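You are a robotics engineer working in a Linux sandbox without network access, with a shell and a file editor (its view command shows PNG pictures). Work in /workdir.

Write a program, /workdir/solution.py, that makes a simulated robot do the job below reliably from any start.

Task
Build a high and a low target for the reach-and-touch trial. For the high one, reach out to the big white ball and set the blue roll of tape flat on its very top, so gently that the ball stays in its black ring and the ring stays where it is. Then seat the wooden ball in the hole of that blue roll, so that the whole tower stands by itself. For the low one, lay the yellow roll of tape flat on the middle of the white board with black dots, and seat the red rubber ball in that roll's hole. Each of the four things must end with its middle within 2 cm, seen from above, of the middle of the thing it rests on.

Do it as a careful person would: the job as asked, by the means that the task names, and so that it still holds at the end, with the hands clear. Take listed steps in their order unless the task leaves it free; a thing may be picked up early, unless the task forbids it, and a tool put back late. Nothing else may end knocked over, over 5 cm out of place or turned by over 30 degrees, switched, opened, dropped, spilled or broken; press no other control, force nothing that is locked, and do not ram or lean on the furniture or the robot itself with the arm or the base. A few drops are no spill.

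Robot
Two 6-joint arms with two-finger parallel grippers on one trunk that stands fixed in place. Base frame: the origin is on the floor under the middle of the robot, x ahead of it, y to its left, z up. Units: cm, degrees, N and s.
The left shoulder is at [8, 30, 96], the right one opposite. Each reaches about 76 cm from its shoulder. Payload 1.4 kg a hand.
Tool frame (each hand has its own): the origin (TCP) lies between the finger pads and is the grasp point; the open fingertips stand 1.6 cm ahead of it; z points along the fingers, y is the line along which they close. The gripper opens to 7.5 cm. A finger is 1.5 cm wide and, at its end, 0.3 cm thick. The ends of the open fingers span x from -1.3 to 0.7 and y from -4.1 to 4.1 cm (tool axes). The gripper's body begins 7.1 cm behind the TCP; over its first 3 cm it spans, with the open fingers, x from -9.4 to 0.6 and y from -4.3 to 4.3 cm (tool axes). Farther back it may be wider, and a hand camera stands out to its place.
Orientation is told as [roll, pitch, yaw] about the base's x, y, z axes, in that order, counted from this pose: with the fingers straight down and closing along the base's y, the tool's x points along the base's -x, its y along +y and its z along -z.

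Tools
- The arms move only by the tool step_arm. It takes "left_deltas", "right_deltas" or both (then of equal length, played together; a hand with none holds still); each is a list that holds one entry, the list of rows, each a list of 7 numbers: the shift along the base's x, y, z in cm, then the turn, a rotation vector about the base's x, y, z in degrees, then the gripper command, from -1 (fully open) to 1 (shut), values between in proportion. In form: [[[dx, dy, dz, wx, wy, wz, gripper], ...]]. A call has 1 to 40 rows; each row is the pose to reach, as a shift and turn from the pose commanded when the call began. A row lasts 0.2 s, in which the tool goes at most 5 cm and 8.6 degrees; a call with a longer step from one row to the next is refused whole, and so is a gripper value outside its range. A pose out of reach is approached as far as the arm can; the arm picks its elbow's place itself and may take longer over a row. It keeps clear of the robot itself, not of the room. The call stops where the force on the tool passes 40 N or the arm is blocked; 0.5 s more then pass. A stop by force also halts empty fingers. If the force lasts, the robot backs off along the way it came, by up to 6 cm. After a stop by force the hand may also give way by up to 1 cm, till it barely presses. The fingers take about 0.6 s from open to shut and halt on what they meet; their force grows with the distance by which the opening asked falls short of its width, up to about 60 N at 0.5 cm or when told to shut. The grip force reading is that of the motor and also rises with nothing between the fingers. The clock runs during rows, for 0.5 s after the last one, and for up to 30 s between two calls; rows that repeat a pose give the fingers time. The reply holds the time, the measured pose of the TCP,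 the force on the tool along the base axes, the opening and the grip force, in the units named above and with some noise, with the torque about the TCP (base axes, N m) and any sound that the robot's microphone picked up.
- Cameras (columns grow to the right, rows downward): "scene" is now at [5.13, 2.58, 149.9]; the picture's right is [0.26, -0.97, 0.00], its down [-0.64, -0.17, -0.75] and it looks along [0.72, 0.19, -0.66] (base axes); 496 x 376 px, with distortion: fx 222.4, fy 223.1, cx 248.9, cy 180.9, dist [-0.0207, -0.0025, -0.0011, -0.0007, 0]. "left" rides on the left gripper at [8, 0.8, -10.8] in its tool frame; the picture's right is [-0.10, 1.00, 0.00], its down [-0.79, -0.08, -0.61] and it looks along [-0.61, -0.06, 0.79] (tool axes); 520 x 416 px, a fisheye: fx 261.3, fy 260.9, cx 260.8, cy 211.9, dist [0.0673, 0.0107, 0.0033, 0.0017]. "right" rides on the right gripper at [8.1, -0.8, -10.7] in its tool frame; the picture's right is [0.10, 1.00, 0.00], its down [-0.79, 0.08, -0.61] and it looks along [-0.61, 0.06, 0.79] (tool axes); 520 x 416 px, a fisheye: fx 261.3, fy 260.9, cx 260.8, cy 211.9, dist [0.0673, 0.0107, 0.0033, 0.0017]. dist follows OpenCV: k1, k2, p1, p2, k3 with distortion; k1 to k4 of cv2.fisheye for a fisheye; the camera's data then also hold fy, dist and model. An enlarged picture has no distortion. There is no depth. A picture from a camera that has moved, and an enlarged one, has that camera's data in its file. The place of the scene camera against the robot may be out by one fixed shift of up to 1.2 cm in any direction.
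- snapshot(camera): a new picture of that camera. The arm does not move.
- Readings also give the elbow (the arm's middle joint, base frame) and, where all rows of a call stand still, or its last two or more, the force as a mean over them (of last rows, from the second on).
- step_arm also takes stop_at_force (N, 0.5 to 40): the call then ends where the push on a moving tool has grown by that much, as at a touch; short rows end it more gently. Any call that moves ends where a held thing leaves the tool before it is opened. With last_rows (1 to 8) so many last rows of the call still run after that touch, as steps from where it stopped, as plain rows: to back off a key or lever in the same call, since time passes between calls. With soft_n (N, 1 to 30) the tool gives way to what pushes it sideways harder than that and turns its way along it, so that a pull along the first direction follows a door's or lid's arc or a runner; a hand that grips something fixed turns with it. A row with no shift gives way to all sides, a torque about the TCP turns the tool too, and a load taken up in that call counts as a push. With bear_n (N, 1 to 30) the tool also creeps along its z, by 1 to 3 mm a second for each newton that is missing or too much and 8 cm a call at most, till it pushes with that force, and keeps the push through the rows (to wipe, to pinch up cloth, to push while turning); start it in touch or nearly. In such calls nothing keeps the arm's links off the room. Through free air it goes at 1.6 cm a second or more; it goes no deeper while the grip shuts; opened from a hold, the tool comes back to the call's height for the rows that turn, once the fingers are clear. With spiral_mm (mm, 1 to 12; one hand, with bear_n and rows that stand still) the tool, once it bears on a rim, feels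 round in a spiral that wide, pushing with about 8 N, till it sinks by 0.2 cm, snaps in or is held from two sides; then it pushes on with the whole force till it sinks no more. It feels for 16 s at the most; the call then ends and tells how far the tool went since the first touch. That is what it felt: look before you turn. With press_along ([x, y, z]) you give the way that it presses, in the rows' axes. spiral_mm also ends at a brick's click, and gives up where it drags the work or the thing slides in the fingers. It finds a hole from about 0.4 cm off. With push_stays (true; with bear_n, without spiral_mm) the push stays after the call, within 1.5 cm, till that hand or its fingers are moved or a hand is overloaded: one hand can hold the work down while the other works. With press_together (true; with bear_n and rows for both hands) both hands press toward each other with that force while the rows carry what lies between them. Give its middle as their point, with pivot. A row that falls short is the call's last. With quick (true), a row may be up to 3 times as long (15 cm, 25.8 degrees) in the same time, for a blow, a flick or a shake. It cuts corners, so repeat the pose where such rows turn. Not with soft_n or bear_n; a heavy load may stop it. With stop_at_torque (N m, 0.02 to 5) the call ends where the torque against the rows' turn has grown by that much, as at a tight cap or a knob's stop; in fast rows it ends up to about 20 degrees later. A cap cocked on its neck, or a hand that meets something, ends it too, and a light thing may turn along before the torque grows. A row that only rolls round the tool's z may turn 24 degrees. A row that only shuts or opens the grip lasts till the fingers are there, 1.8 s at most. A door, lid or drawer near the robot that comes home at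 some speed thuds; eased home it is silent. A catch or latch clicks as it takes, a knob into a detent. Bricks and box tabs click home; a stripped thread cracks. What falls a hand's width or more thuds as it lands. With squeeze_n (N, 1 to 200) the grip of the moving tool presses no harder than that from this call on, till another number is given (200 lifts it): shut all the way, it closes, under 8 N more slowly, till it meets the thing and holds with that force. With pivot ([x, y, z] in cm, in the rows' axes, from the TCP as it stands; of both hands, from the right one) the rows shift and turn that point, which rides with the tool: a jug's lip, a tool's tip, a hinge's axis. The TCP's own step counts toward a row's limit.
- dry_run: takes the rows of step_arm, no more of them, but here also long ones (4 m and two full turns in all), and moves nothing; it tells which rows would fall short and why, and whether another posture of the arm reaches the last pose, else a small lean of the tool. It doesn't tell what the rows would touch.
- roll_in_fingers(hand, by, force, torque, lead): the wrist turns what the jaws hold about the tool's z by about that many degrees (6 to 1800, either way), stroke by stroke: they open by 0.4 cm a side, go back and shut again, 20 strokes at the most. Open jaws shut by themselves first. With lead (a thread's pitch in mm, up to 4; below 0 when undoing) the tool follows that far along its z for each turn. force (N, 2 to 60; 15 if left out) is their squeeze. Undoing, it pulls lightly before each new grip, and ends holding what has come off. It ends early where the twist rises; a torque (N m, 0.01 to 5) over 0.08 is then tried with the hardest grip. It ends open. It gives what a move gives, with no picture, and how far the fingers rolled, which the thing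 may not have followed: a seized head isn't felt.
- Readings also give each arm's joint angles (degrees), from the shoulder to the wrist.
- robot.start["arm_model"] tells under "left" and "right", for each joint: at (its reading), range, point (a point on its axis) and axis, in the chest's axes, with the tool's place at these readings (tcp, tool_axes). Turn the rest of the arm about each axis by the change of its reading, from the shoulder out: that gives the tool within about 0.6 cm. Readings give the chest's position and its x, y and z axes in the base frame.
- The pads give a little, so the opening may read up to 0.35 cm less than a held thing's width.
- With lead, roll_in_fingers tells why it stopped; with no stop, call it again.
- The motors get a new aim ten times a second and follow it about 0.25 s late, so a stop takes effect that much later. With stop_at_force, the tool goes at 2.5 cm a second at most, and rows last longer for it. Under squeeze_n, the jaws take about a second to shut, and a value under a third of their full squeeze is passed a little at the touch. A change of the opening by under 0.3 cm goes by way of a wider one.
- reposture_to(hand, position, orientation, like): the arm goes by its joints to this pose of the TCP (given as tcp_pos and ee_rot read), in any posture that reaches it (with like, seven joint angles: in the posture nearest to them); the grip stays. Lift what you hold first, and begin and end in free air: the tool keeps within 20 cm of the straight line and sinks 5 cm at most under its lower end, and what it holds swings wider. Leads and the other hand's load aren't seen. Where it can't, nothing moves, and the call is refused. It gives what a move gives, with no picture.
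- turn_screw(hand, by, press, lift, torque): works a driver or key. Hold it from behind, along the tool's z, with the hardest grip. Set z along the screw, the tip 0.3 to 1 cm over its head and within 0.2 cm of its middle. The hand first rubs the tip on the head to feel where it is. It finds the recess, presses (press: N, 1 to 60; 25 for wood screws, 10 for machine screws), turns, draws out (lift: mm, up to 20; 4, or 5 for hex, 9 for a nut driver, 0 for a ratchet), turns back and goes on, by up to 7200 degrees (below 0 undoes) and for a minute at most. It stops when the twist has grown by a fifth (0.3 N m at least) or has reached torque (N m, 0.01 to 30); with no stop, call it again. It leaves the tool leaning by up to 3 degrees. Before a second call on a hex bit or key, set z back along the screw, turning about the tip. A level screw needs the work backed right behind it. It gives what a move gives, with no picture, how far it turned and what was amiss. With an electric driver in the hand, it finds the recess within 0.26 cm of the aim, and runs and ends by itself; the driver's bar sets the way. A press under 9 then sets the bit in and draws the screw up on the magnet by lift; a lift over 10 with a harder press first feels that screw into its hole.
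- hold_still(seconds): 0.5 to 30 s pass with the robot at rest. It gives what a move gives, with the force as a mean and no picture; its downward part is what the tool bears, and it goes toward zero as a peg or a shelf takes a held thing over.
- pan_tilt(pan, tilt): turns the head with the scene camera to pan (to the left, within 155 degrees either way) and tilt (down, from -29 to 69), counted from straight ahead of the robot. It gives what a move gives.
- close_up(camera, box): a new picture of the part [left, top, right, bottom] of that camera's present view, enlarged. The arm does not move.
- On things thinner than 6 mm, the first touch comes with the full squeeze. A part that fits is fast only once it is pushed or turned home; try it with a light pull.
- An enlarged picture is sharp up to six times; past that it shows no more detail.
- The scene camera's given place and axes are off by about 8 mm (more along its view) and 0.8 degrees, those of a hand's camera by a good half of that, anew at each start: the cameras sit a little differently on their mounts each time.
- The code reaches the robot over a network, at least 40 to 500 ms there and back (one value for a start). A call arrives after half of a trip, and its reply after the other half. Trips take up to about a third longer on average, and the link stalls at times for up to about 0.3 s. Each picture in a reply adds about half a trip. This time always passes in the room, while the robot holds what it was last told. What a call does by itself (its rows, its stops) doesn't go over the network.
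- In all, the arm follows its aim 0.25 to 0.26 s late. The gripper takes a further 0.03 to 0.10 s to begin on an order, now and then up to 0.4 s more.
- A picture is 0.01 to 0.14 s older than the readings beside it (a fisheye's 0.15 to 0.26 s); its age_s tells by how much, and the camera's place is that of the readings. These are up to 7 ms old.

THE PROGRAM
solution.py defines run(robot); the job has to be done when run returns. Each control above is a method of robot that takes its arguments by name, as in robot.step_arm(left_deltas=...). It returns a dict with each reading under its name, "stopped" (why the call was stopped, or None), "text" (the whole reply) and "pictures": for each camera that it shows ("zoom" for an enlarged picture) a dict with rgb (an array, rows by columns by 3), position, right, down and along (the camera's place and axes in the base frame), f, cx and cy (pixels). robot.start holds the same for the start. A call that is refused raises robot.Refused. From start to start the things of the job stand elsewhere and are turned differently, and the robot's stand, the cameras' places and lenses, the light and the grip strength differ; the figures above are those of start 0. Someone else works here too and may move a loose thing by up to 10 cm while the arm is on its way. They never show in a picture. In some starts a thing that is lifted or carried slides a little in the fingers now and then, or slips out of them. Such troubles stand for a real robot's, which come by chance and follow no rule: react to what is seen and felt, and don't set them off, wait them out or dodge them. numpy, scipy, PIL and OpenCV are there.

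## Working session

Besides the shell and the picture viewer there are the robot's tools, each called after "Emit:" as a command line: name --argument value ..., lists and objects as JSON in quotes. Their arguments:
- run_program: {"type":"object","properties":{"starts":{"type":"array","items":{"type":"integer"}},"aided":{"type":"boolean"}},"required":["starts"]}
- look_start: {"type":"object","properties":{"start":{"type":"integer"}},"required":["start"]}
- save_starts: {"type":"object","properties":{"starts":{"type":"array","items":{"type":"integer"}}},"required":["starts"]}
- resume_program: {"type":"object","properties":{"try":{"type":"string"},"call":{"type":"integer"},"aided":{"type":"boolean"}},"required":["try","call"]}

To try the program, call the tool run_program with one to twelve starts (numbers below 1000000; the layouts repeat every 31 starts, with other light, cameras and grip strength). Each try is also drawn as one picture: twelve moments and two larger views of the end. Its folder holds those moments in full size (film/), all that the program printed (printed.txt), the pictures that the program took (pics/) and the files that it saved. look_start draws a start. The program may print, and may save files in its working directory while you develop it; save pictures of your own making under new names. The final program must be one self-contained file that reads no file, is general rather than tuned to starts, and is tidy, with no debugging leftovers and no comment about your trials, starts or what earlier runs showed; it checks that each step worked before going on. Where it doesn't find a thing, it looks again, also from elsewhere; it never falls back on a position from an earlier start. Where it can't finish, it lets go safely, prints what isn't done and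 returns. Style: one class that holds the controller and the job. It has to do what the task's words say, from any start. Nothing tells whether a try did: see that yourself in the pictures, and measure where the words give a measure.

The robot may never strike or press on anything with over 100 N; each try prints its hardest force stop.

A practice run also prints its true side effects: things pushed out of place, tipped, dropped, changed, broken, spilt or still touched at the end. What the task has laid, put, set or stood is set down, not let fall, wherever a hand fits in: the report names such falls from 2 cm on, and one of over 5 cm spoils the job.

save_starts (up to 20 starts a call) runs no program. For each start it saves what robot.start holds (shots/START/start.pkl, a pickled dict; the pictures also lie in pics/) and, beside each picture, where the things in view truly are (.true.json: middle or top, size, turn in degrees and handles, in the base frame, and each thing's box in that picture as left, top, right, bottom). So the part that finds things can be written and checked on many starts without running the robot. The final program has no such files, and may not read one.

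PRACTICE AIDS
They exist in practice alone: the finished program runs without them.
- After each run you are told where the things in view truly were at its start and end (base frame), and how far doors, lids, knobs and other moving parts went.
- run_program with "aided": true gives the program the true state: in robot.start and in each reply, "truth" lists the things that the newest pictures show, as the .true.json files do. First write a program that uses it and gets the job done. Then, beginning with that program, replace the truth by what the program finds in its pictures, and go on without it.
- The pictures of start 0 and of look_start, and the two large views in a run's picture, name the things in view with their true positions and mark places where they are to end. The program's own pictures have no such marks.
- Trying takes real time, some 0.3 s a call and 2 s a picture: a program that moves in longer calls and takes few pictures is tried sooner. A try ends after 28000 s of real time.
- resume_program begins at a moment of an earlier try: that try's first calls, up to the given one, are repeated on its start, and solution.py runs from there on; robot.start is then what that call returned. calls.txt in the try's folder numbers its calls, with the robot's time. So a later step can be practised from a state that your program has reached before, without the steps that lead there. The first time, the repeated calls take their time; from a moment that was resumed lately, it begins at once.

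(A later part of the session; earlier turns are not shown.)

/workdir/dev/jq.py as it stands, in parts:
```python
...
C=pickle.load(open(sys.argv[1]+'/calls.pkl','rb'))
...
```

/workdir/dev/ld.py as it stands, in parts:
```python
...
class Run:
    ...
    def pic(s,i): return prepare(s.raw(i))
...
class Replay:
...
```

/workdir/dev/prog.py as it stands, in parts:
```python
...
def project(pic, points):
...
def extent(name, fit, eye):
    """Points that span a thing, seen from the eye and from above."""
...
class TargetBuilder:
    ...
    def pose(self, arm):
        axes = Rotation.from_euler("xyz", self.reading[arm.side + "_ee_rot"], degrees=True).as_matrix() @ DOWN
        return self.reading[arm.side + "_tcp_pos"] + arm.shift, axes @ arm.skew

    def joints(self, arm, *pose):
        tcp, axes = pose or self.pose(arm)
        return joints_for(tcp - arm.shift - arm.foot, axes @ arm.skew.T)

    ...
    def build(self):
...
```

```bash
cd /workdir && ls runs/009_start13 runs/009_start13/film; ls start0/pics; cat shots/13/pics/000_scene.true.json | head -c 2500
```

```text
runs/009_start13:
calls.pkl
calls.txt
film
film.png
log.txt
pics
printed.txt
solution.py
start.pkl

runs/009_start13/film:
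00_0s.png
01_12s.png
02_35s.png
03_52s.png
04_69s.png
05_90s.png
06_108s.png
07_132s.png
08_162s.png
09_188s.png
10_232s.png
11_259s.png
000_left.json
000_left.png
000_right.json
000_right.png
000_scene.json
000_scene.png
{"time_s": 0.0, "things": [{"name": "insulating tape", "centre": [61.5, -5.7, 85.9], "size": [6.2, 6.2, 1.9], "yaw": -68.0, "tilt": 0, "foot_top_z": [85.0, 86.9], "box": [266, 127, 284, 144]}, {"name": "white ball", "centre": [66.0, -17.0, 90.2], "size": [10.0, 10.0, 10.0], "yaw": -90.0, "tilt": 0, "foot_top_z": [85.2, 95.2], "box": [295, 103, 324, 133]}, {"name": "wooden ball", "centre": [40.0, -2.0, 87.5], "size": [5.0, 5.0, 5.0], "yaw": -90.0, "tilt": 0, "foot_top_z": [85.0, 90.0], "box": [255, 177, 272, 194]}, {"name": "insulating tape", "centre": [49.2, 21.9, 85.9], "size": [6.2, 6.2, 1.9], "yaw": 56.0, "tilt": 0, "foot_top_z": [85.0, 86.9], "box": [179, 151, 200, 170]}, {"name": "dot calibration board", "centre": [49.0, 8.0, 85.3], "size": [15.0, 0.6, 11.0], "yaw": -90.0, "tilt": 90, "foot_top_z": [85.0, 85.6], "box": [207, 149, 256, 180]}, {"name": "red ball", "centre": [37.0, 25.0, 88.0], "size": [6.0, 6.0, 6.0], "yaw": -90.0, "tilt": 0, "foot_top_z": [85.0, 91.0], "box": [163, 179, 180, 199]}, {"name": "speed dial", "centre": [57.8, 27.0, 91.0], "handles": [[57.8, 27.0, 91.4]], "moves": "turns", "axis": [0.0, 0.0, -1.0], "pivot": [57.8, 27.0, 89.6], "now": -50.0, "shut_open": [-50.0, 50.0], "box": [170, 124, 180, 133]}, {"name": "rubber ball ring", "centre": [66.0, -17.0, 85.7], "size": [7.9, 7.9, 1.4], "yaw": -90.0, "tilt": 0, "foot_top_z": [85.0, 86.4], "box": [295, 125, 317, 137]}, {"name": "touch meter switch", "centre": [58.3, 12.8, 91.0], "handles": [[58.5, 12.8, 91.6]], "moves": "turns", "axis": [0.0, 1.0, 0.0], "pivot": [57.8, 12.8, 90.0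], "now": 25.0, "shut_open": [-25.0, 25.0], "box": [217, 126, 222, 134]}, {"name": "touch probe", "centre": [41.0, 58.9, 86.0], "size": [22.2, 2.4, 2.1], "yaw": -90.0, "tilt": 0, "foot_top_z": [85.0, 87.1], "box": [57, 174, 101, 180]}, {"name": "zero button", "centre": [57.9, 3.5, 90.9], "handles": [[57.9, 3.5, 91.3]], "moves": "slides", "axis": [0.0, 0.0, -1.0], "now": -0.0, "shut_open": [0.0, 0.4], "box": [244, 129, 251, 135]}, {"name": "turntable platter", "centre": [72.5, 33.2, 90.6], "moves": "turns", "axis": [0.0, 0.0, 1.0], "pivot": [72.5, 34.0, 89.5], "now": 0.0, "shut_open": [0.0, 360.0], "box": [138, 82, 192, 119]}, {"name": "reset button", "centre": [68.0, 53.5, 89.9], "handles": [[68.0, 53.5, 90.3]], "moves": "slides", "axis": [0.0, 0.0, -1.0], "now": -0.0, "shut_open": [0.0, 0.4], "box": [105, 105, 113, 111]}]}
```

View /workdir/start0/pics/000_scene.png

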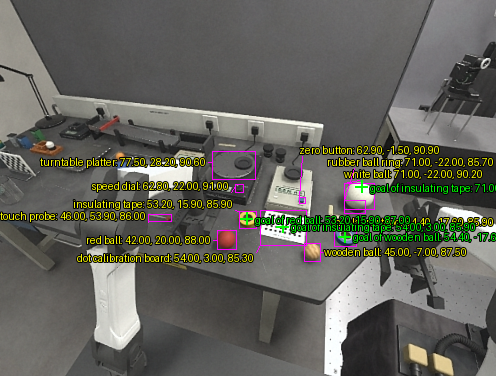

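```bash
cd /workdir && cut -c1-230 runs/009_start13/log.txt | sed -E 's/  +/ /g' | sed -n '205,300p'
```

```text
[145 206s] HOMED True [-0.03 0.02 -0.04]
[146 208s] TRUE red ball [49.2 8.2 89.9] moved [ 0. 0. -0.1]
[146 208s] GRIP 7.48 0.1 [51.03 8.74 88.4 ]
[155 220s] SURVEY level 83.33 missing set()
[155 220s] wooden ball [ 69.16 -17.16 95.6 ] ax [0. 0.] hit 0.74 ('err', array([ 2.03, -0.28, -1.33])) 
[155 220s] blue roll [ 67.68 -16.62 94.18] ax [-0.12 -0.03] hit 0.63 ('err', array([0.34, 0.15, 0.05])) ('seat off', array([-0.59, -0.19, 0. ]))
[155 220s] red ball [51.19 8.59 88.29] ax [0. 0.] hit 0.89 ('err', array([ 0.06, -0.04, 0.06])) ('seat off', array([ 0.03, -0. , 0. ]))
[155 220s] yellow roll [51.21 8.6 84.88] ax [-0.01 -0. ] hit 0.44 ('err', array([ 0.07, -0.03, 0.05])) ('seat off', array([ 0.07, -0.13, 0. ]))
[155 220s] board [51.63 8.73 83.93] ax [ 0. -0.] hit 1.00 [-1. -0.01 0. ] ('err', array([0., 0., 0.])) 
[155 220s] white ball [ 68.27 -16.43 88.53] ax [0. 0.] hit 0.69 ('err', array([0.33, 0.14, 0. ])) 
[155 220s] ROUTE wooden ball right yaw 15 tilt 60 spot None cpu 0.1
[155 220s] HOME None -> wooden ball yaw 15 tilt 60 [ 68.86 -17.24 95.66] q [10.03 43.83 50.21 17.43 3.68 -0.41] room -0.0
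[157 226s] look right tcp [ 64.54 -18.39 101.66] skew [-0.38 -5.18 -3.33] shift [1.36 0.54 0.08] mh 0.96 w 7.5 STRAY {'wooden ball'} 
[157 226s] wo[-1.93 0.39 1.31]0.79 bl[ 0.03 0.03 -0.04]0.55
[157 226s] HOMED False [ 2.39 1.55 -4.69]
[157 226s] ROUTE wooden ball right yaw 15 tilt 55 spot None cpu 0.1
[157 226s] HOME None -> wooden ball yaw 15 tilt 55 [ 66.93 -16.84 97. ] q [11.16 43.27 45.57 27.65 2.71 -0.86] room 0.8
[159 228s] look right tcp [ 63.54 -17.7 102.55] skew [-0.49 -5.08 -3.39] shift [ 1.61 0.65 -0.03] mh 0.96 w 7.5 
[159 228s] wo[-0.12 -0.06 0.06]0.72
[161 232s] reach [ 66.81 -16.9 99.86] err [0.19 0.03 0.14] [-0.06 -0.4 0.13] calls 2
[162 232s] look right tcp [ 66.68 -16.96 99.93] skew [-0.52 -5.66 -3.34] shift [ 1.29 0.56 -0.1 ] mh 0.96 w 7.5 
[162 232s] wo[ 0.12 0.04 -0.01]0.82 bl[-0.01 -0.01 0.04]0.57
[164 236s] reach [ 66.93 -16.85 97.05] err [ 0.04 0.01 -0.17] [-0.05 0.13 0.11] calls 2
[165 236s] look right tcp [ 66.98 -16.9 96.87] skew [-0.66 -5.86 -3.21] shift [ 1.3 0.5 -0.11] mh 0.96 w 7.5 
[165 236s] wo[ 0.05 0.03 -0.01]0.80 bl[-0.07 -0. 0.02]0.74
[165 236s] HOMED True [0.01 0.08 0.17]
[166 239s] TRUE blue roll [ 65.4 -17.2 95.9] moved [0. 0. 0.1]
[166 239s] GRIP 4.89 20.2 [ 67. -16.88 96.87]
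[167 243s] TRUE wooden ball [ 61.7 -18. 103.6] moved [-3.5 -0.7 5. ]
[168 243s] look right tcp [ 63.43 -17.72 101.86] skew [-1.41 -6.1 -3.08] shift [ 1.33 0.62 -0.13] mh 0.96 w 4.89 load [-0.24 0. 0.18] tilt -180.0 side 0.0 hit 0.91
[168 243s] bl[-0.05 -0.12 0.08]1.00
[168 243s] HOME wooden ball -> blue roll yaw 15 tilt 55 [ 67.08 -16.79 96.83] q [11.48 44.83 42.38 30.18 1.41 -0.83] room 11.1
[169 245s] TRUE wooden ball [ 61.2 -18.5 103.7] moved [-0.5 -0.5 0.1]
[170 245s] look right tcp [ 62.95 -18.09 101.96] skew [-1.11 -6.07 -3.07] shift [ 1.36 0.58 -0.17] mh 0.96 w 4.89 load [-0.23 0. 0.18] tilt -180.0 side 0.0 hit 0.88
[170 245s] bl[-0.1 0.02 0.22]1.00
[171 248s] TRUE wooden ball [ 64.8 -17.3 101.9] moved [ 3.6 1.2 -1.8]
[171 248s] reach [ 66.94 -16.79 99.78] err [-0.27 -0. 0.43] [0.21 0.19 0.23] calls 1
[172 248s] look right tcp [ 66.55 -16.92 100.27] skew [-1.19 -5.98 -3.21] shift [ 1.24 0.45 -0.11] mh 0.96 w 4.89 load [-0.24 0. 0.2 ] tilt -180.0 side 0.0 hit 0.93
[172 248s] bl[ 0.08 -0.01 0.4 ]0.99
[173 250s] TRUE wooden ball [ 65.4 -17.2 100. ] moved [ 0.6 0.1 -1.9]
[173 250s] reach [ 67. -16.78 98.19] err [0.14 0.01 0.06] [ 0.19 -0.44 0. ] calls 1
[174 250s] look right tcp [ 67.13 -16.9 98.42] skew [-1.37 -5.9 -3.14] shift [1.22 0.32 0.06] mh 0.96 w 4.89 load [-0.23 0. 0.19] tilt -180.0 side 0.0 hit 0.82
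[174 250s] bl[ 0.07 -0.05 0.63]0.76
[175 252s] TRUE blue roll [ 66.9 -16.8 95.8] moved [ 1.5 0.4 -0.1]
[175 252s] TRUE wooden ball [ 67.3 -16.8 98.5] moved [ 1.9 0.4 -1.5]
[176 254s] TRUE blue roll [ 67.2 -16.7 95.8] moved [0.3 0.1 0. ]
[176 254s] TRUE white ball [ 65.8 -17. 90.3] moved [-0.2 0. 0.1]
[176 254s] TRUE wooden ball [ 67.9 -16.6 98.4] moved [ 0.6 0.2 -0.1]
[177 256s] TRUE blue roll [ 67.1 -16.6 95.9] moved [-0.1 0.1 0.1]
[177 256s] TRUE white ball [ 65.6 -17.1 90.5] moved [-0.2 -0.1 0.2]
[177 256s] TRUE wooden ball [ 67.9 -16.4 98.5] moved [0. 0.2 0.1]
[178 258s] reach [ 67.02 -16.79 97.31] err [ 2.66 0.63 -0.54] [ 1.16 -5.46 0.13] calls 4
[179 258s] TRUE white ball [ 65.5 -17.1 90.5] moved [-0.1 0. 0. ]
[179 258s] look right tcp [ 69.68 -16.16 96.77] skew [-1.37 -5.9 -3.14] shift [1.22 0.32 0.06] mh 0.96 w 4.89 load [-0.23 0. 0.19] tilt -180.0 side 0.0 hit 0.82
[179 258s] 
[179 258s] TROUBLE row 1 steps farther than a row can; nothing moved
[179 258s] Traceback (most recent call last):
 File "solution.py", line 1070, in run
 try: B(Proxy()).build()
 ~~~~~~~~~~~~~~~~^^
 File "solution.py", line 999, in build
 self.transfer(*move)
 ~~~~~~~~~~~~~^^^^^^^
 File "solution.py", line 1067, in transfer
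 try: super().transfer(*a)
 ~~~~~~~~~~~~~~~~^^^^
 File "solution.py", line 958, in transfer
 self.place(arm, spot)
 ~~~~~~~~~~^^^^^^^^^^^
 File "solution.py", line 944, in place
 if self.home_in(arm, RESTS_ON[name] if spot is None else None, lambda: goal() - axes @ arm.load["centre"],
 ~~~~~~~~~~~~^^^^^^^^^^^^^^^^^^^^^^^^^^^^^^^^^^^^^^^^^^^^^^^^^^^^^^^^^^^^^^^^^^^^^^^^^^^^^^^^^^^^^^^^^^^
 axes, PLACE_STAGES):
 ^^^^^^^^^^^^^^^^^^^
 File "solution.py", line 1063, in home_in
 r = super().home_in(arm, focus, target, axes, *a); say('HOMED', r, target() - s.pose(arm)[0]); return r
 File "solution.py", line 901, in home_in
 self.reach(arm, target() + height * UP, axes, slack)
 ~~~~~~~~~~^^^^^^^^^^^^^^^^^^^^^^^^^^^^^^^^^^^^^^^^^^
 File "solution.py", line 1056, in reach
 n = S['n']; super().reach(arm, tcp, axes, *a)
 ~~~~~~~~~~~~~^^^^^^^^^^^^^^^^^^^^
 File "solution.py", line 625, in reach
 self.drive(arm, self.line(arm, [(tcp, axes)], 0.8))
 ~~~~~~~~~~^^^^^^^^^^^^^^^^^^^^^^^^^^^^^^^^^^^^^^^^^
 File "solution.py", line 608, in drive
 self.send(arm, np.c_[tcp[1:] - tcp[0], turn_of(axes[1:] @ axes[0].T), np.full(len(tcp) - 1, arm.grip)])
 ~~~~~~~~~^^^^^^^^^^^^^^^^^^^^^^^^^^^^^^^^^^^^^^^^^^^^^^^^^^^^^^^^^^^^^^^^^^^^^^^^^^^^^^^^^^^^^^^^^^^^^^
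 File "solution.py", line 587, in send
 self.reading = self.robot.step_arm(**{arm.side + "_deltas": [rows.tolist()]}, **options)
 ~~~~~~~~~~~~~~~~~~~^^^^^^^^^^^^^^^^^^^^^^^^^^^^^^^^^^^^^^^^^^^^^^^^^^^^^^
 File "solution.py", line 1033, in f
 r = getattr(robot, name)(**k); S['n'] += 1; S['t'] = r.get('t', S['t'])
 ~~~~~~~~~~~~^^
```

```bash
cd /workdir/dev && grep -nE "^ *(14[6-9]|15[0-6])\b" ../runs/009_start13/calls.txt | cut -c1-150; grep -nE "^ *(12[9]|13[0-9])\b" ../runs/009_start8/calls.txt | cut -c1-150
```

```text
146:146 208.1 s step_arm
147:147 211.9 s step_arm
148:148 213.5 s step_arm
149:149 218.7 s step_arm
150:150 219.8 s pan_tilt
151:151 219.9 s snapshot
152:152 220.0 s close_up
153:153 220.2 s close_up
154:154 220.4 s close_up
155:155 220.7 s close_up
156:156 226.3 s step_arm
129:129 197.9 s step_arm
130:130 201.8 s step_arm
131:131 203.4 s step_arm
132:132 208.6 s step_arm
133:133 209.7 s pan_tilt
134:134 209.8 s snapshot
135:135 210.0 s close_up
136:136 210.2 s close_up
137:137 210.5 s close_up
138:138 210.8 s close_up
139:139 216.3 s step_arm
```

```bash
cd /workdir/dev && cat > /tmp/a.py <<'E'
import sys; sys.path.insert(0,'/workdir/dev')
from ld import *
r=Run('009_start13')
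for i in range(164,180):
    n,k,o=r.C[i-1]
    if n=='step_arm':
        rows=np.array(k['right_deltas'][0])
        print(i,len(rows),'first',rows[0],'last',rows[-1])
        print('    ',o['right_tcp_pos'],o['right_ee_rot'],o['right_joint angles'],o['right_wrist_force'],o['stopped'])
print(r.C[174][2]['text'][:1500])
E
python3 /tmp/a.py; cat jq.py; python3 jq.py /workdir/runs/009_start13 right 160 180
```

```text
164 3 first [ 0.01 -0.05  0.18 -0.16  0.33  0.61 -1.  ] last [ 0.01 -0.05  0.18 -0.16  0.33  0.61 -1.  ]
     [65.68, -17.4, 96.98] [3.5, -49.1, 10.0] [11.2, 44.5, 0.0, 56.6, 29.8, 87.4, 0.8] [-5.5, -1.6, -1.2] None
166 4 first [0. 0. 0. 0. 0. 0. 1.] last [0. 0. 0. 0. 0. 0. 1.]
     [65.7, -17.38, 96.98] [3.5, -49.0, 10.1] [11.1, 44.7, 0.0, 56.3, 30.0, 87.2, 0.6] [-4.1, -1.3, 0.2] None
167 16 first [-0.   -0.    0.27  0.    0.    0.    1.  ] last [-3.92 -1.26  6.25  0.22 -0.97 -0.16  1.  ]
     [62.1, -18.34, 101.99] [3.7, -48.6, 10.0] [10.8, 35.1, 0.0, 60.5, 35.7, 87.0, 0.6] [6.5, 1.6, 1.8] None
169 3 first [-0.48  0.04  0.28 -1.08  0.29 -0.91  1.  ] last [-0.48  0.04  0.28 -1.08  0.29 -0.91  1.  ]
     [61.59, -18.67, 102.13] [2.0, -48.0, 10.2] [11.1, 34.3, 0.0, 61.1, 36.6, 88.6, 0.6] [5.3, 0.8, 0.9] None
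171 12 first [ 0.48  0.11 -0.56 -0.02  0.26  0.02  1.  ] last [ 4.33  1.52 -2.66  0.93 -0.38  0.68  1.  ]
     [65.31, -17.37, 100.38] [3.0, -48.7, 10.2] [11.4, 45.3, 0.0, 47.1, 38.8, 87.9, 0.8] [-6.8, -3.1, -2.1] None
173 7 first [ 0.07 -0.01 -0.79 -0.15  0.3  -0.11  1.  ] last [ 0.55  0.03 -2.67 -0.45  0.02 -0.68  1.  ]
     [65.91, -17.22, 98.36] [2.9, -49.4, 9.9] [11.5, 45.5, 0.0, 51.8, 33.3, 88.3, 1.0] [0.0, -0.3, 1.3] None
175 5 first [ 1.06  0.25 -2.92 -0.1   0.16 -0.02  1.  ] last [ 0.97  0.31 -3.76 -0.34  0.41 -0.1   1.  ]
     [67.85, -16.76, 96.74] [2.4, -52.7, 9.9] [11.8, 47.9, 0.0, 53.3, 26.0, 89.1, 1.1] [0.6, -0.1, 4.3] None
176 7 first [ 1.34  0.32 -0.5   0.5  -2.03  0.08  1.  ] last [-0.81  0.07 -0.14  0.24  1.31  0.57  1.  ]
     [68.43, -16.6, 96.58] [2.7, -54.5, 9.9] [11.8, 48.0, 0.0, 54.8, 22.6, 88.8, 1.1] [6.5, 1.6, 2.8] None
177 8 first [ 2.84  0.61 -0.47  1.07 -4.99  0.    1.  ] last [-0.02  0.08  0.    0.12  0.03  0.04  1.  ]
     [68.46, -16.43, 96.67] [3.4, -54.7, 9.4] [11.8, 48.0, 0.0, 54.8, 22.5, 88.5, 1.4] [6.6, 0.7, 2.7] None
178 8 first [ 2.92  0.61 -0.38  1.06 -5.21  0.    1.  ] last [ 0.06 -0.27 -0.   -0.74 -0.17  0.02  1.  ]
     [68.46, -16.48, 96.71] [2.8, -54.6, 10.0] [11.8, 48.1, 0.0, 54.4, 22.9, 88.7, 1.0] [9.9, 1.0, 3.3] None
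t: 252.1
left_tcp_pos: [35.05, 44.12, 103.0]
left_ee_rot: [0.0, -44.8, -34.6]
left_wrist_force: [-0.4, -1.4, -0.4]
left_mean force: [-0.52, -2.24, -0.98]
left_torque: [0.09, 0.02, 0.07]
left_grip_width: 7.48
left_finger_force: 0.1
left_joint angles: [-40.9, 0.3, 0.0, 97.3, 68.3, 47.0, -69.9]
left_elbow: [7.6, 31.43, 122.39]
right_tcp_pos: [67.85, -16.76, 96.74]
right_ee_rot: [2.4, -52.7, 9.9]
right_wrist_force: [0.6, -0.1, 4.3]
right_mean force: [1.8, 0.1, 4.67]
right_torque: [-0.03, 0.11, 0.07]
right_grip_width: 4.89
right_finger_force: 20.6
right_joint angles: [11.8, 47.9, 0.0, 53.3, 26.0, 89.1, 1.1]
right_elbow: [27.1, -25.59, 113.7]
right joints allow a turn about the tool's z of: [120.0, -120.0]
chest position: [-0.01, 0.0, 96.0]
chest axes: [[1.0, 0.0, 0.0001], [0.0, 1.0, 0.0], [-0.0001, 0.0, 1.0]]
head pan, tilt: [-2.9, 52.1]
from prog import *
import pickle,sys
np.set_printoptions(precision=2,suppress=True,linewidth=200)
C=pickle.load(open(sys.argv[1]+'/calls.pkl','rb'))
h=sys.argv[2];foot=np.array([6,30 if h=='left' else -30,96])
def pose(r): return r[h+'_tcp_pos']-foot,Rotation.from_euler('xyz',r[h+'_ee_rot'],degrees=True).as_matrix()@DOWN
def tau(q,r):
    P,A=poses_at(q+np.vstack([np.zeros(6),np.eye(6)*.1]))
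    J=np.c_[(P[1:]-P[0])/100/np.radians(.1),turn_of(A[1:]@A[0].T)/.1]
    return -J@np.r_[r.get(h+'_mean force',r[h+'_wrist_force']),r[h+'_torque']]
aim=(np.array([33.8,0,-7.55]),DOWN);q0=joints_for(*aim);a0=q0
for i,(n,k,r) in enumerate(C,1):
    if h+'_deltas' in k:
        row=np.array(k[h+'_deltas'][0][-1]);aim=(aim[0]+row[:3],turn(row[3:6])@aim[1])
        q=joints_for(*pose(r));a=joints_for(*aim)
        if int(sys.argv[3])<=i<=int(sys.argv[4]): print(i,len(k[h+'_deltas'][0]),'dcmd',(a-a0)[:5],'dq',(q-q0)[:5],'lag',(a-q)[:5],'tau',tau(q,r)[:5])
        q0,a0=q,a
160 11 dcmd [ 0.24  9.63 -9.94  0.69 -0.37] dq [ 0.34  9.26 -9.18  0.9  -0.5 ] lag [ 0.41  1.04 -0.57 -0.56 -0.03] tau [ 0.15 -1.47 -2.72 -2.26 -0.  ]
161 3 dcmd [-0.2   0.36 -0.74 -0.92  0.35] dq [-0.08  0.62 -1.28 -0.32  0.13] lag [ 0.29  0.78 -0.04 -1.16  0.19] tau [-0.12 -1.42 -2.86 -2.45 -0.05]
163 8 dcmd [ 0.18  1.25  4.72 -4.11 -0.33] dq [ 0.13  0.7   4.51 -4.83 -0.28] lag [ 0.34  1.33  0.17 -0.43  0.14] tau [0.42 1.25 1.01 0.46 0.08]
164 3 dcmd [-0.15  0.43 -1.39  1.34  0.5 ] dq [-0.07  0.7  -0.64  0.66  0.24] lag [ 0.27  1.07 -0.59  0.25  0.4 ] tau [-0.09 -1.1  -2.04 -1.6  -0.04]
166 4 dcmd [0. 0. 0. 0. 0.] dq [-0.    0.19 -0.39  0.3   0.08] lag [ 0.27  0.88 -0.2  -0.05  0.33] tau [-0.03 -0.48 -1.53 -1.35 -0.04]
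167 16 dcmd [ -0.53 -11.85   6.08   4.78   0.3 ] dq [-0.35 -9.51  4.22  5.7   0.39] lag [ 0.09 -1.45  1.66 -0.97  0.23] tau [-0.41  0.35  1.75  1.69 -0.06]
169 3 dcmd [ 0.65 -0.74  0.19  1.02 -1.84] dq [ 0.28 -0.95  0.79  0.77 -1.75] lag [ 0.46 -1.24  1.06 -0.72  0.14] tau [0.12 0.11 1.46 1.48 0.03]
171 12 dcmd [  0.33  12.61 -14.52   1.33   0.81] dq [  0.31  10.91 -13.77   2.14   0.76] lag [ 0.49  0.46  0.31 -1.53  0.19] tau [ 0.02 -1.55 -2.65 -2.28 -0.03]
173 7 dcmd [ 0.16  0.83  4.58 -5.3  -0.92] dq [ 0.13  0.2   4.73 -5.63 -0.43] lag [ 0.51  1.09  0.17 -1.2  -0.3 ] tau [0.3  0.96 0.71 0.29 0.05]
175 5 dcmd [ 0.19  3.52  2.01 -5.06 -0.38] dq [ 0.25  2.55  1.29 -7.13 -0.76] lag [0.46 2.06 0.88 0.88 0.08] tau [ 0.11  2.73  2.14  0.98 -0.01]
176 7 dcmd [ 0.02 -1.19  1.72  0.7   0.75] dq [-0.04  0.09  1.41 -3.3   0.3 ] lag [0.52 0.78 1.19 4.88 0.53] tau [0.2  2.14 3.01 2.21 0.1 ]
177 8 dcmd [ 0.04  0.   -0.   -0.    0.08] dq [ 0.06 -0.   -0.04 -0.18  0.24] lag [0.5  0.78 1.24 5.06 0.36] tau [0.32 1.64 2.45 1.84 0.12]
178 8 dcmd [-0.1   0.   -0.01  0.01 -0.42] dq [ 0.01  0.09 -0.33  0.36 -0.12] lag [0.39 0.7  1.56 4.7  0.06] tau [0.09 1.31 1.66 1.16 0.02]
```

```bash
cd /workdir/dev && python3 ld.py 009_start13 3 0.9 152 153 154 172 174 179
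```

```text
(no output)
```

View /workdir/pics/a.png

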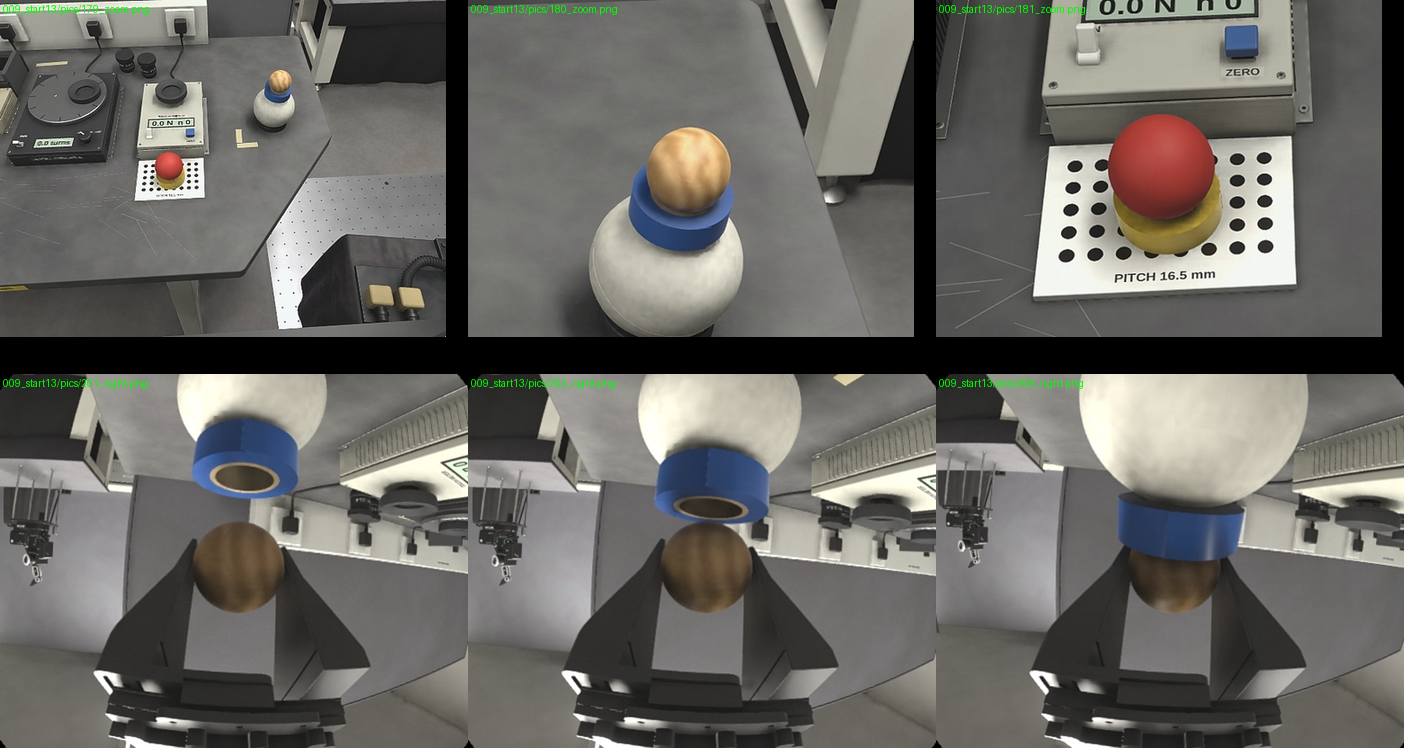

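```bash
cd /workdir/dev && diff <(head -1009 ../runs/009_start13/solution.py) prog.py; cat > /tmp/a.py <<'E'
import sys; sys.path.insert(0,'/workdir/dev')
from ld import *
class B(TargetBuilder):
    def drive(s,arm,path):
        if s.robot.i>=170:
            print(s.robot.i+1,'aim',arm.aim,'now',s.joints(arm),'play',arm.play);print(path[[0,-1]])
        super().drive(arm,path)
    def send(s,arm,rows,**k):
        if s.robot.i>=170: print('rows',rows[[0,-1]])
        super().send(arm,rows,**k)
        if s.robot.i>=176: raise Stop
    def reach(s,arm,tcp,*a):
        if s.robot.i>=170: print('reach',tcp,s.pose(arm)[0])
        super().reach(arm,tcp,*a)
b=B(Replay('009_start13'))
try: b.build()
except Stop: pass
E
time python3 /tmp/a.py
```

```text
reach [ 66.94 -16.79  99.78] [ 62.95 -18.09 101.96]
171 aim [11.3  32.7  48.37 36.26  1.27 -0.69] now [11.22 34.31 48.56 35.36  1.25 -0.68] play [ 1.   -1.    1.    1.   -1.    0.12]
[[11.22 34.56 48.29 35.35  1.25 -0.68]
 [11.57 45.75 34.88 36.72  1.64 -0.87]]
rows [[ 0.48  0.11 -0.56 -0.02  0.26  0.02  1.  ]
 [ 4.33  1.52 -2.66  0.93 -0.38  0.68  1.  ]]
reach [ 67.   -16.78  98.19] [ 66.55 -16.92 100.27]
173 aim [11.65 45.34 33.79 37.63  2.07 -1.11] now [11.76 46.09 35.29 36.12  1.83 -1.03] play [ 1.  1. -1.  1.  1. -1.]
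[[11.78 46.12 35.71 35.65  1.78 -1.05]
 [11.92 46.67 39.17 31.42  1.3  -1.25]]
rows [[ 0.07 -0.01 -0.79 -0.15  0.3  -0.11  1.  ]
 [ 0.55  0.03 -2.67 -0.45  0.02 -0.68  1.  ]]
reach [ 67.02 -16.79  97.31] [ 67.13 -16.9   98.42]
175 aim [11.81 46.07 38.57 32.24  1.14 -1.33] now [12.41 50.02 38.65 28.11  0.99 -1.64] play [ 1.  1.  1. -1. -1. -1.]
[[12.46 50.02 39.22 27.63  0.89 -1.64]
 [12.61 50.08 40.85 26.24  0.6  -1.64]]
rows [[ 1.06  0.25 -2.92 -0.1   0.16 -0.02  1.  ]
 [ 0.97  0.31 -3.76 -0.34  0.41 -0.1   1.  ]]
176 aim [12.01 49.48 40.77 27.09  0.75 -1.33] now [12.59 54.07 36.81 22.63  0.26 -1.63] play [ 1.  1.  1. -1. -1. -1.]
[[12.59 53.66 37.24 22.95  0.29 -1.63]
 [12.61 50.08 40.85 26.24  0.6  -1.64]]
rows [[ 1.34  0.32 -0.5   0.5  -2.03  0.08  1.  ]
 [-0.81  0.07 -0.14  0.24  1.31  0.57  1.  ]]
real	0m12.724s
user	0m21.482s
sys	0m0.316s
```

```bash
cd /workdir/dev && grep -A7 "^\[138 " ../runs/009_start8/log.txt | cut -c1-200 | head -8; cat > /tmp/a.py <<'E'
import sys; sys.path.insert(0,'/workdir/dev')
import prog
from ld import *
out=[]
f0=prog.fit_roll;b0=prog.fit_ball
def draw(pic,name,f):
    im=pic['rgb'].copy(); im[pic['hidden']>0]//=2
    for p in project(pic,extent(name,f,pic['position'])[:24 if 'ball' in name else 48]): cv2.circle(im,tuple(np.round(p).astype(int)),1,(0,255,0),-1)
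    c=project(pic,f['centre']).astype(int); im=cv2.getRectSubPix(im,(200,200),(float(c[0]),float(c[1])))
    out.append(cv2.resize(im,None,fx=2,fy=2))
def fr(pic,name,*a,**k):
    f=f0(pic,name,*a,**k)
    if b.robot.i>=137: print(b.robot.i,name,'guess',a[0],'->',f['centre'],f['axis'],f['seen'],f['hit']);draw(pic,name,f)
    return f
def fb(pic,name,*a,**k):
    f=b0(pic,name,*a,**k)
    if b.robot.i>=137 and name!='white ball' and f['hit']>0: print(b.robot.i,name,'guess',a[0],'->',f['centre'],f['seen'],f['hit']);draw(pic,name,f)
    return f
prog.fit_roll=fr;prog.fit_ball=fb
class B(TargetBuilder):
    def send(s,arm,rows,**k):
        if s.robot.i>=138: raise Stop
        super().send(arm,rows,**k)
b=B(Replay('009_start8'))
try: b.build()
except Stop: pass
out+= [out[0]*0]*(-len(out)%4)
Image.fromarray(np.vstack([np.hstack(out[i:i+4]) for i in range(0,len(out),4)])).save('/workdir/pics/a.png')
E
time python3 /tmp/a.py
```

```text
[138 210s] SURVEY level 86.03 missing set()
[138 210s]     wooden ball [ 65.81 -17.46  99.63] ax [0. 0.] hit 0.73  ('err', array([0.1 , 0.03, 0.01])) ('seat off', array([ 0.03, -0.01,  0.  ]))
[138 210s]     blue roll [ 65.74 -17.34  96.88] ax [ 0.01 -0.04] hit 0.62  ('err', array([ 0.13,  0.05, -0.05])) ('seat off', array([ 0.15, -0.26,  0.  ]))
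[138 210s]     red ball [48.33  7.9  91.06] ax [0. 0.] hit 0.89  ('err', array([-0.08, -0.01,  0.14])) 
[138 210s]     yellow roll [47.65  7.71 88.9 ] ax [-0.31 -0.07] hit 0.41  ('err', array([-0.76, -0.2 ,  1.37])) 
[138 210s]     board [48.91  7.91 86.63] ax [0. 0.] hit 1.00 [-1. -0.  0.] ('err', array([0., 0., 0.])) 
[138 210s]     white ball [ 65.58 -17.08  91.23] ax [0. 0.] hit 0.76  ('err', array([0.18, 0.01, 0.  ])) 
[138 210s] ROUTE yellow roll left yaw -30 tilt 30 spot None cpu 0.1
137 red ball guess [48.61  7.85 90.88] -> [48.33  7.9  91.06] 1.0 0.8888888888888888
137 red ball guess [48.67  7.97 90.65] -> [48.33  7.9  91.06] 1.0 0.8888888888888888
137 blue roll guess [ 65.81 -17.36  96.82] -> [ 65.81 -17.36  96.82] [ 0.01 -0.04  1.  ] 0.0 0.0
137 yellow roll guess [48.62  7.84 87.47] -> [48.31  7.89 87.73] [-0.01  0.01  1.  ] 0.4351851851851852 0.3888888888888889
137 yellow roll guess [47.55  7.71 86.89] -> [47.65  7.71 88.9 ] [-0.31 -0.07  0.95] 0.5370370370370371 0.4074074074074074
138 wooden ball guess [ 65.62 -17.41  99.78] -> [ 65.65 -17.4   99.76] 1.0 0.7222222222222222
138 wooden ball guess [ 67.55 -17.93  98.38] -> [ 65.96 -17.48  99.55] 1.0 0.7222222222222222
138 blue roll guess [ 65.81 -17.36  96.82] -> [ 65.91 -17.37  96.75] [ 0.01 -0.04  1.  ] 0.6203703703703703 0.6203703703703703
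138 blue roll guess [ 64.57 -17.04  97.22] -> [ 65.9  -17.37  96.75] [ 0.01 -0.04  1.  ] 0.6203703703703703 0.6203703703703703
138 yellow roll guess [47.65  7.71 88.9 ] -> [47.65  7.71 88.9 ] [-0.31 -0.07  0.95] 0.0 0.0
real	0m11.107s
user	0m17.806s
sys	0m0.335s
```

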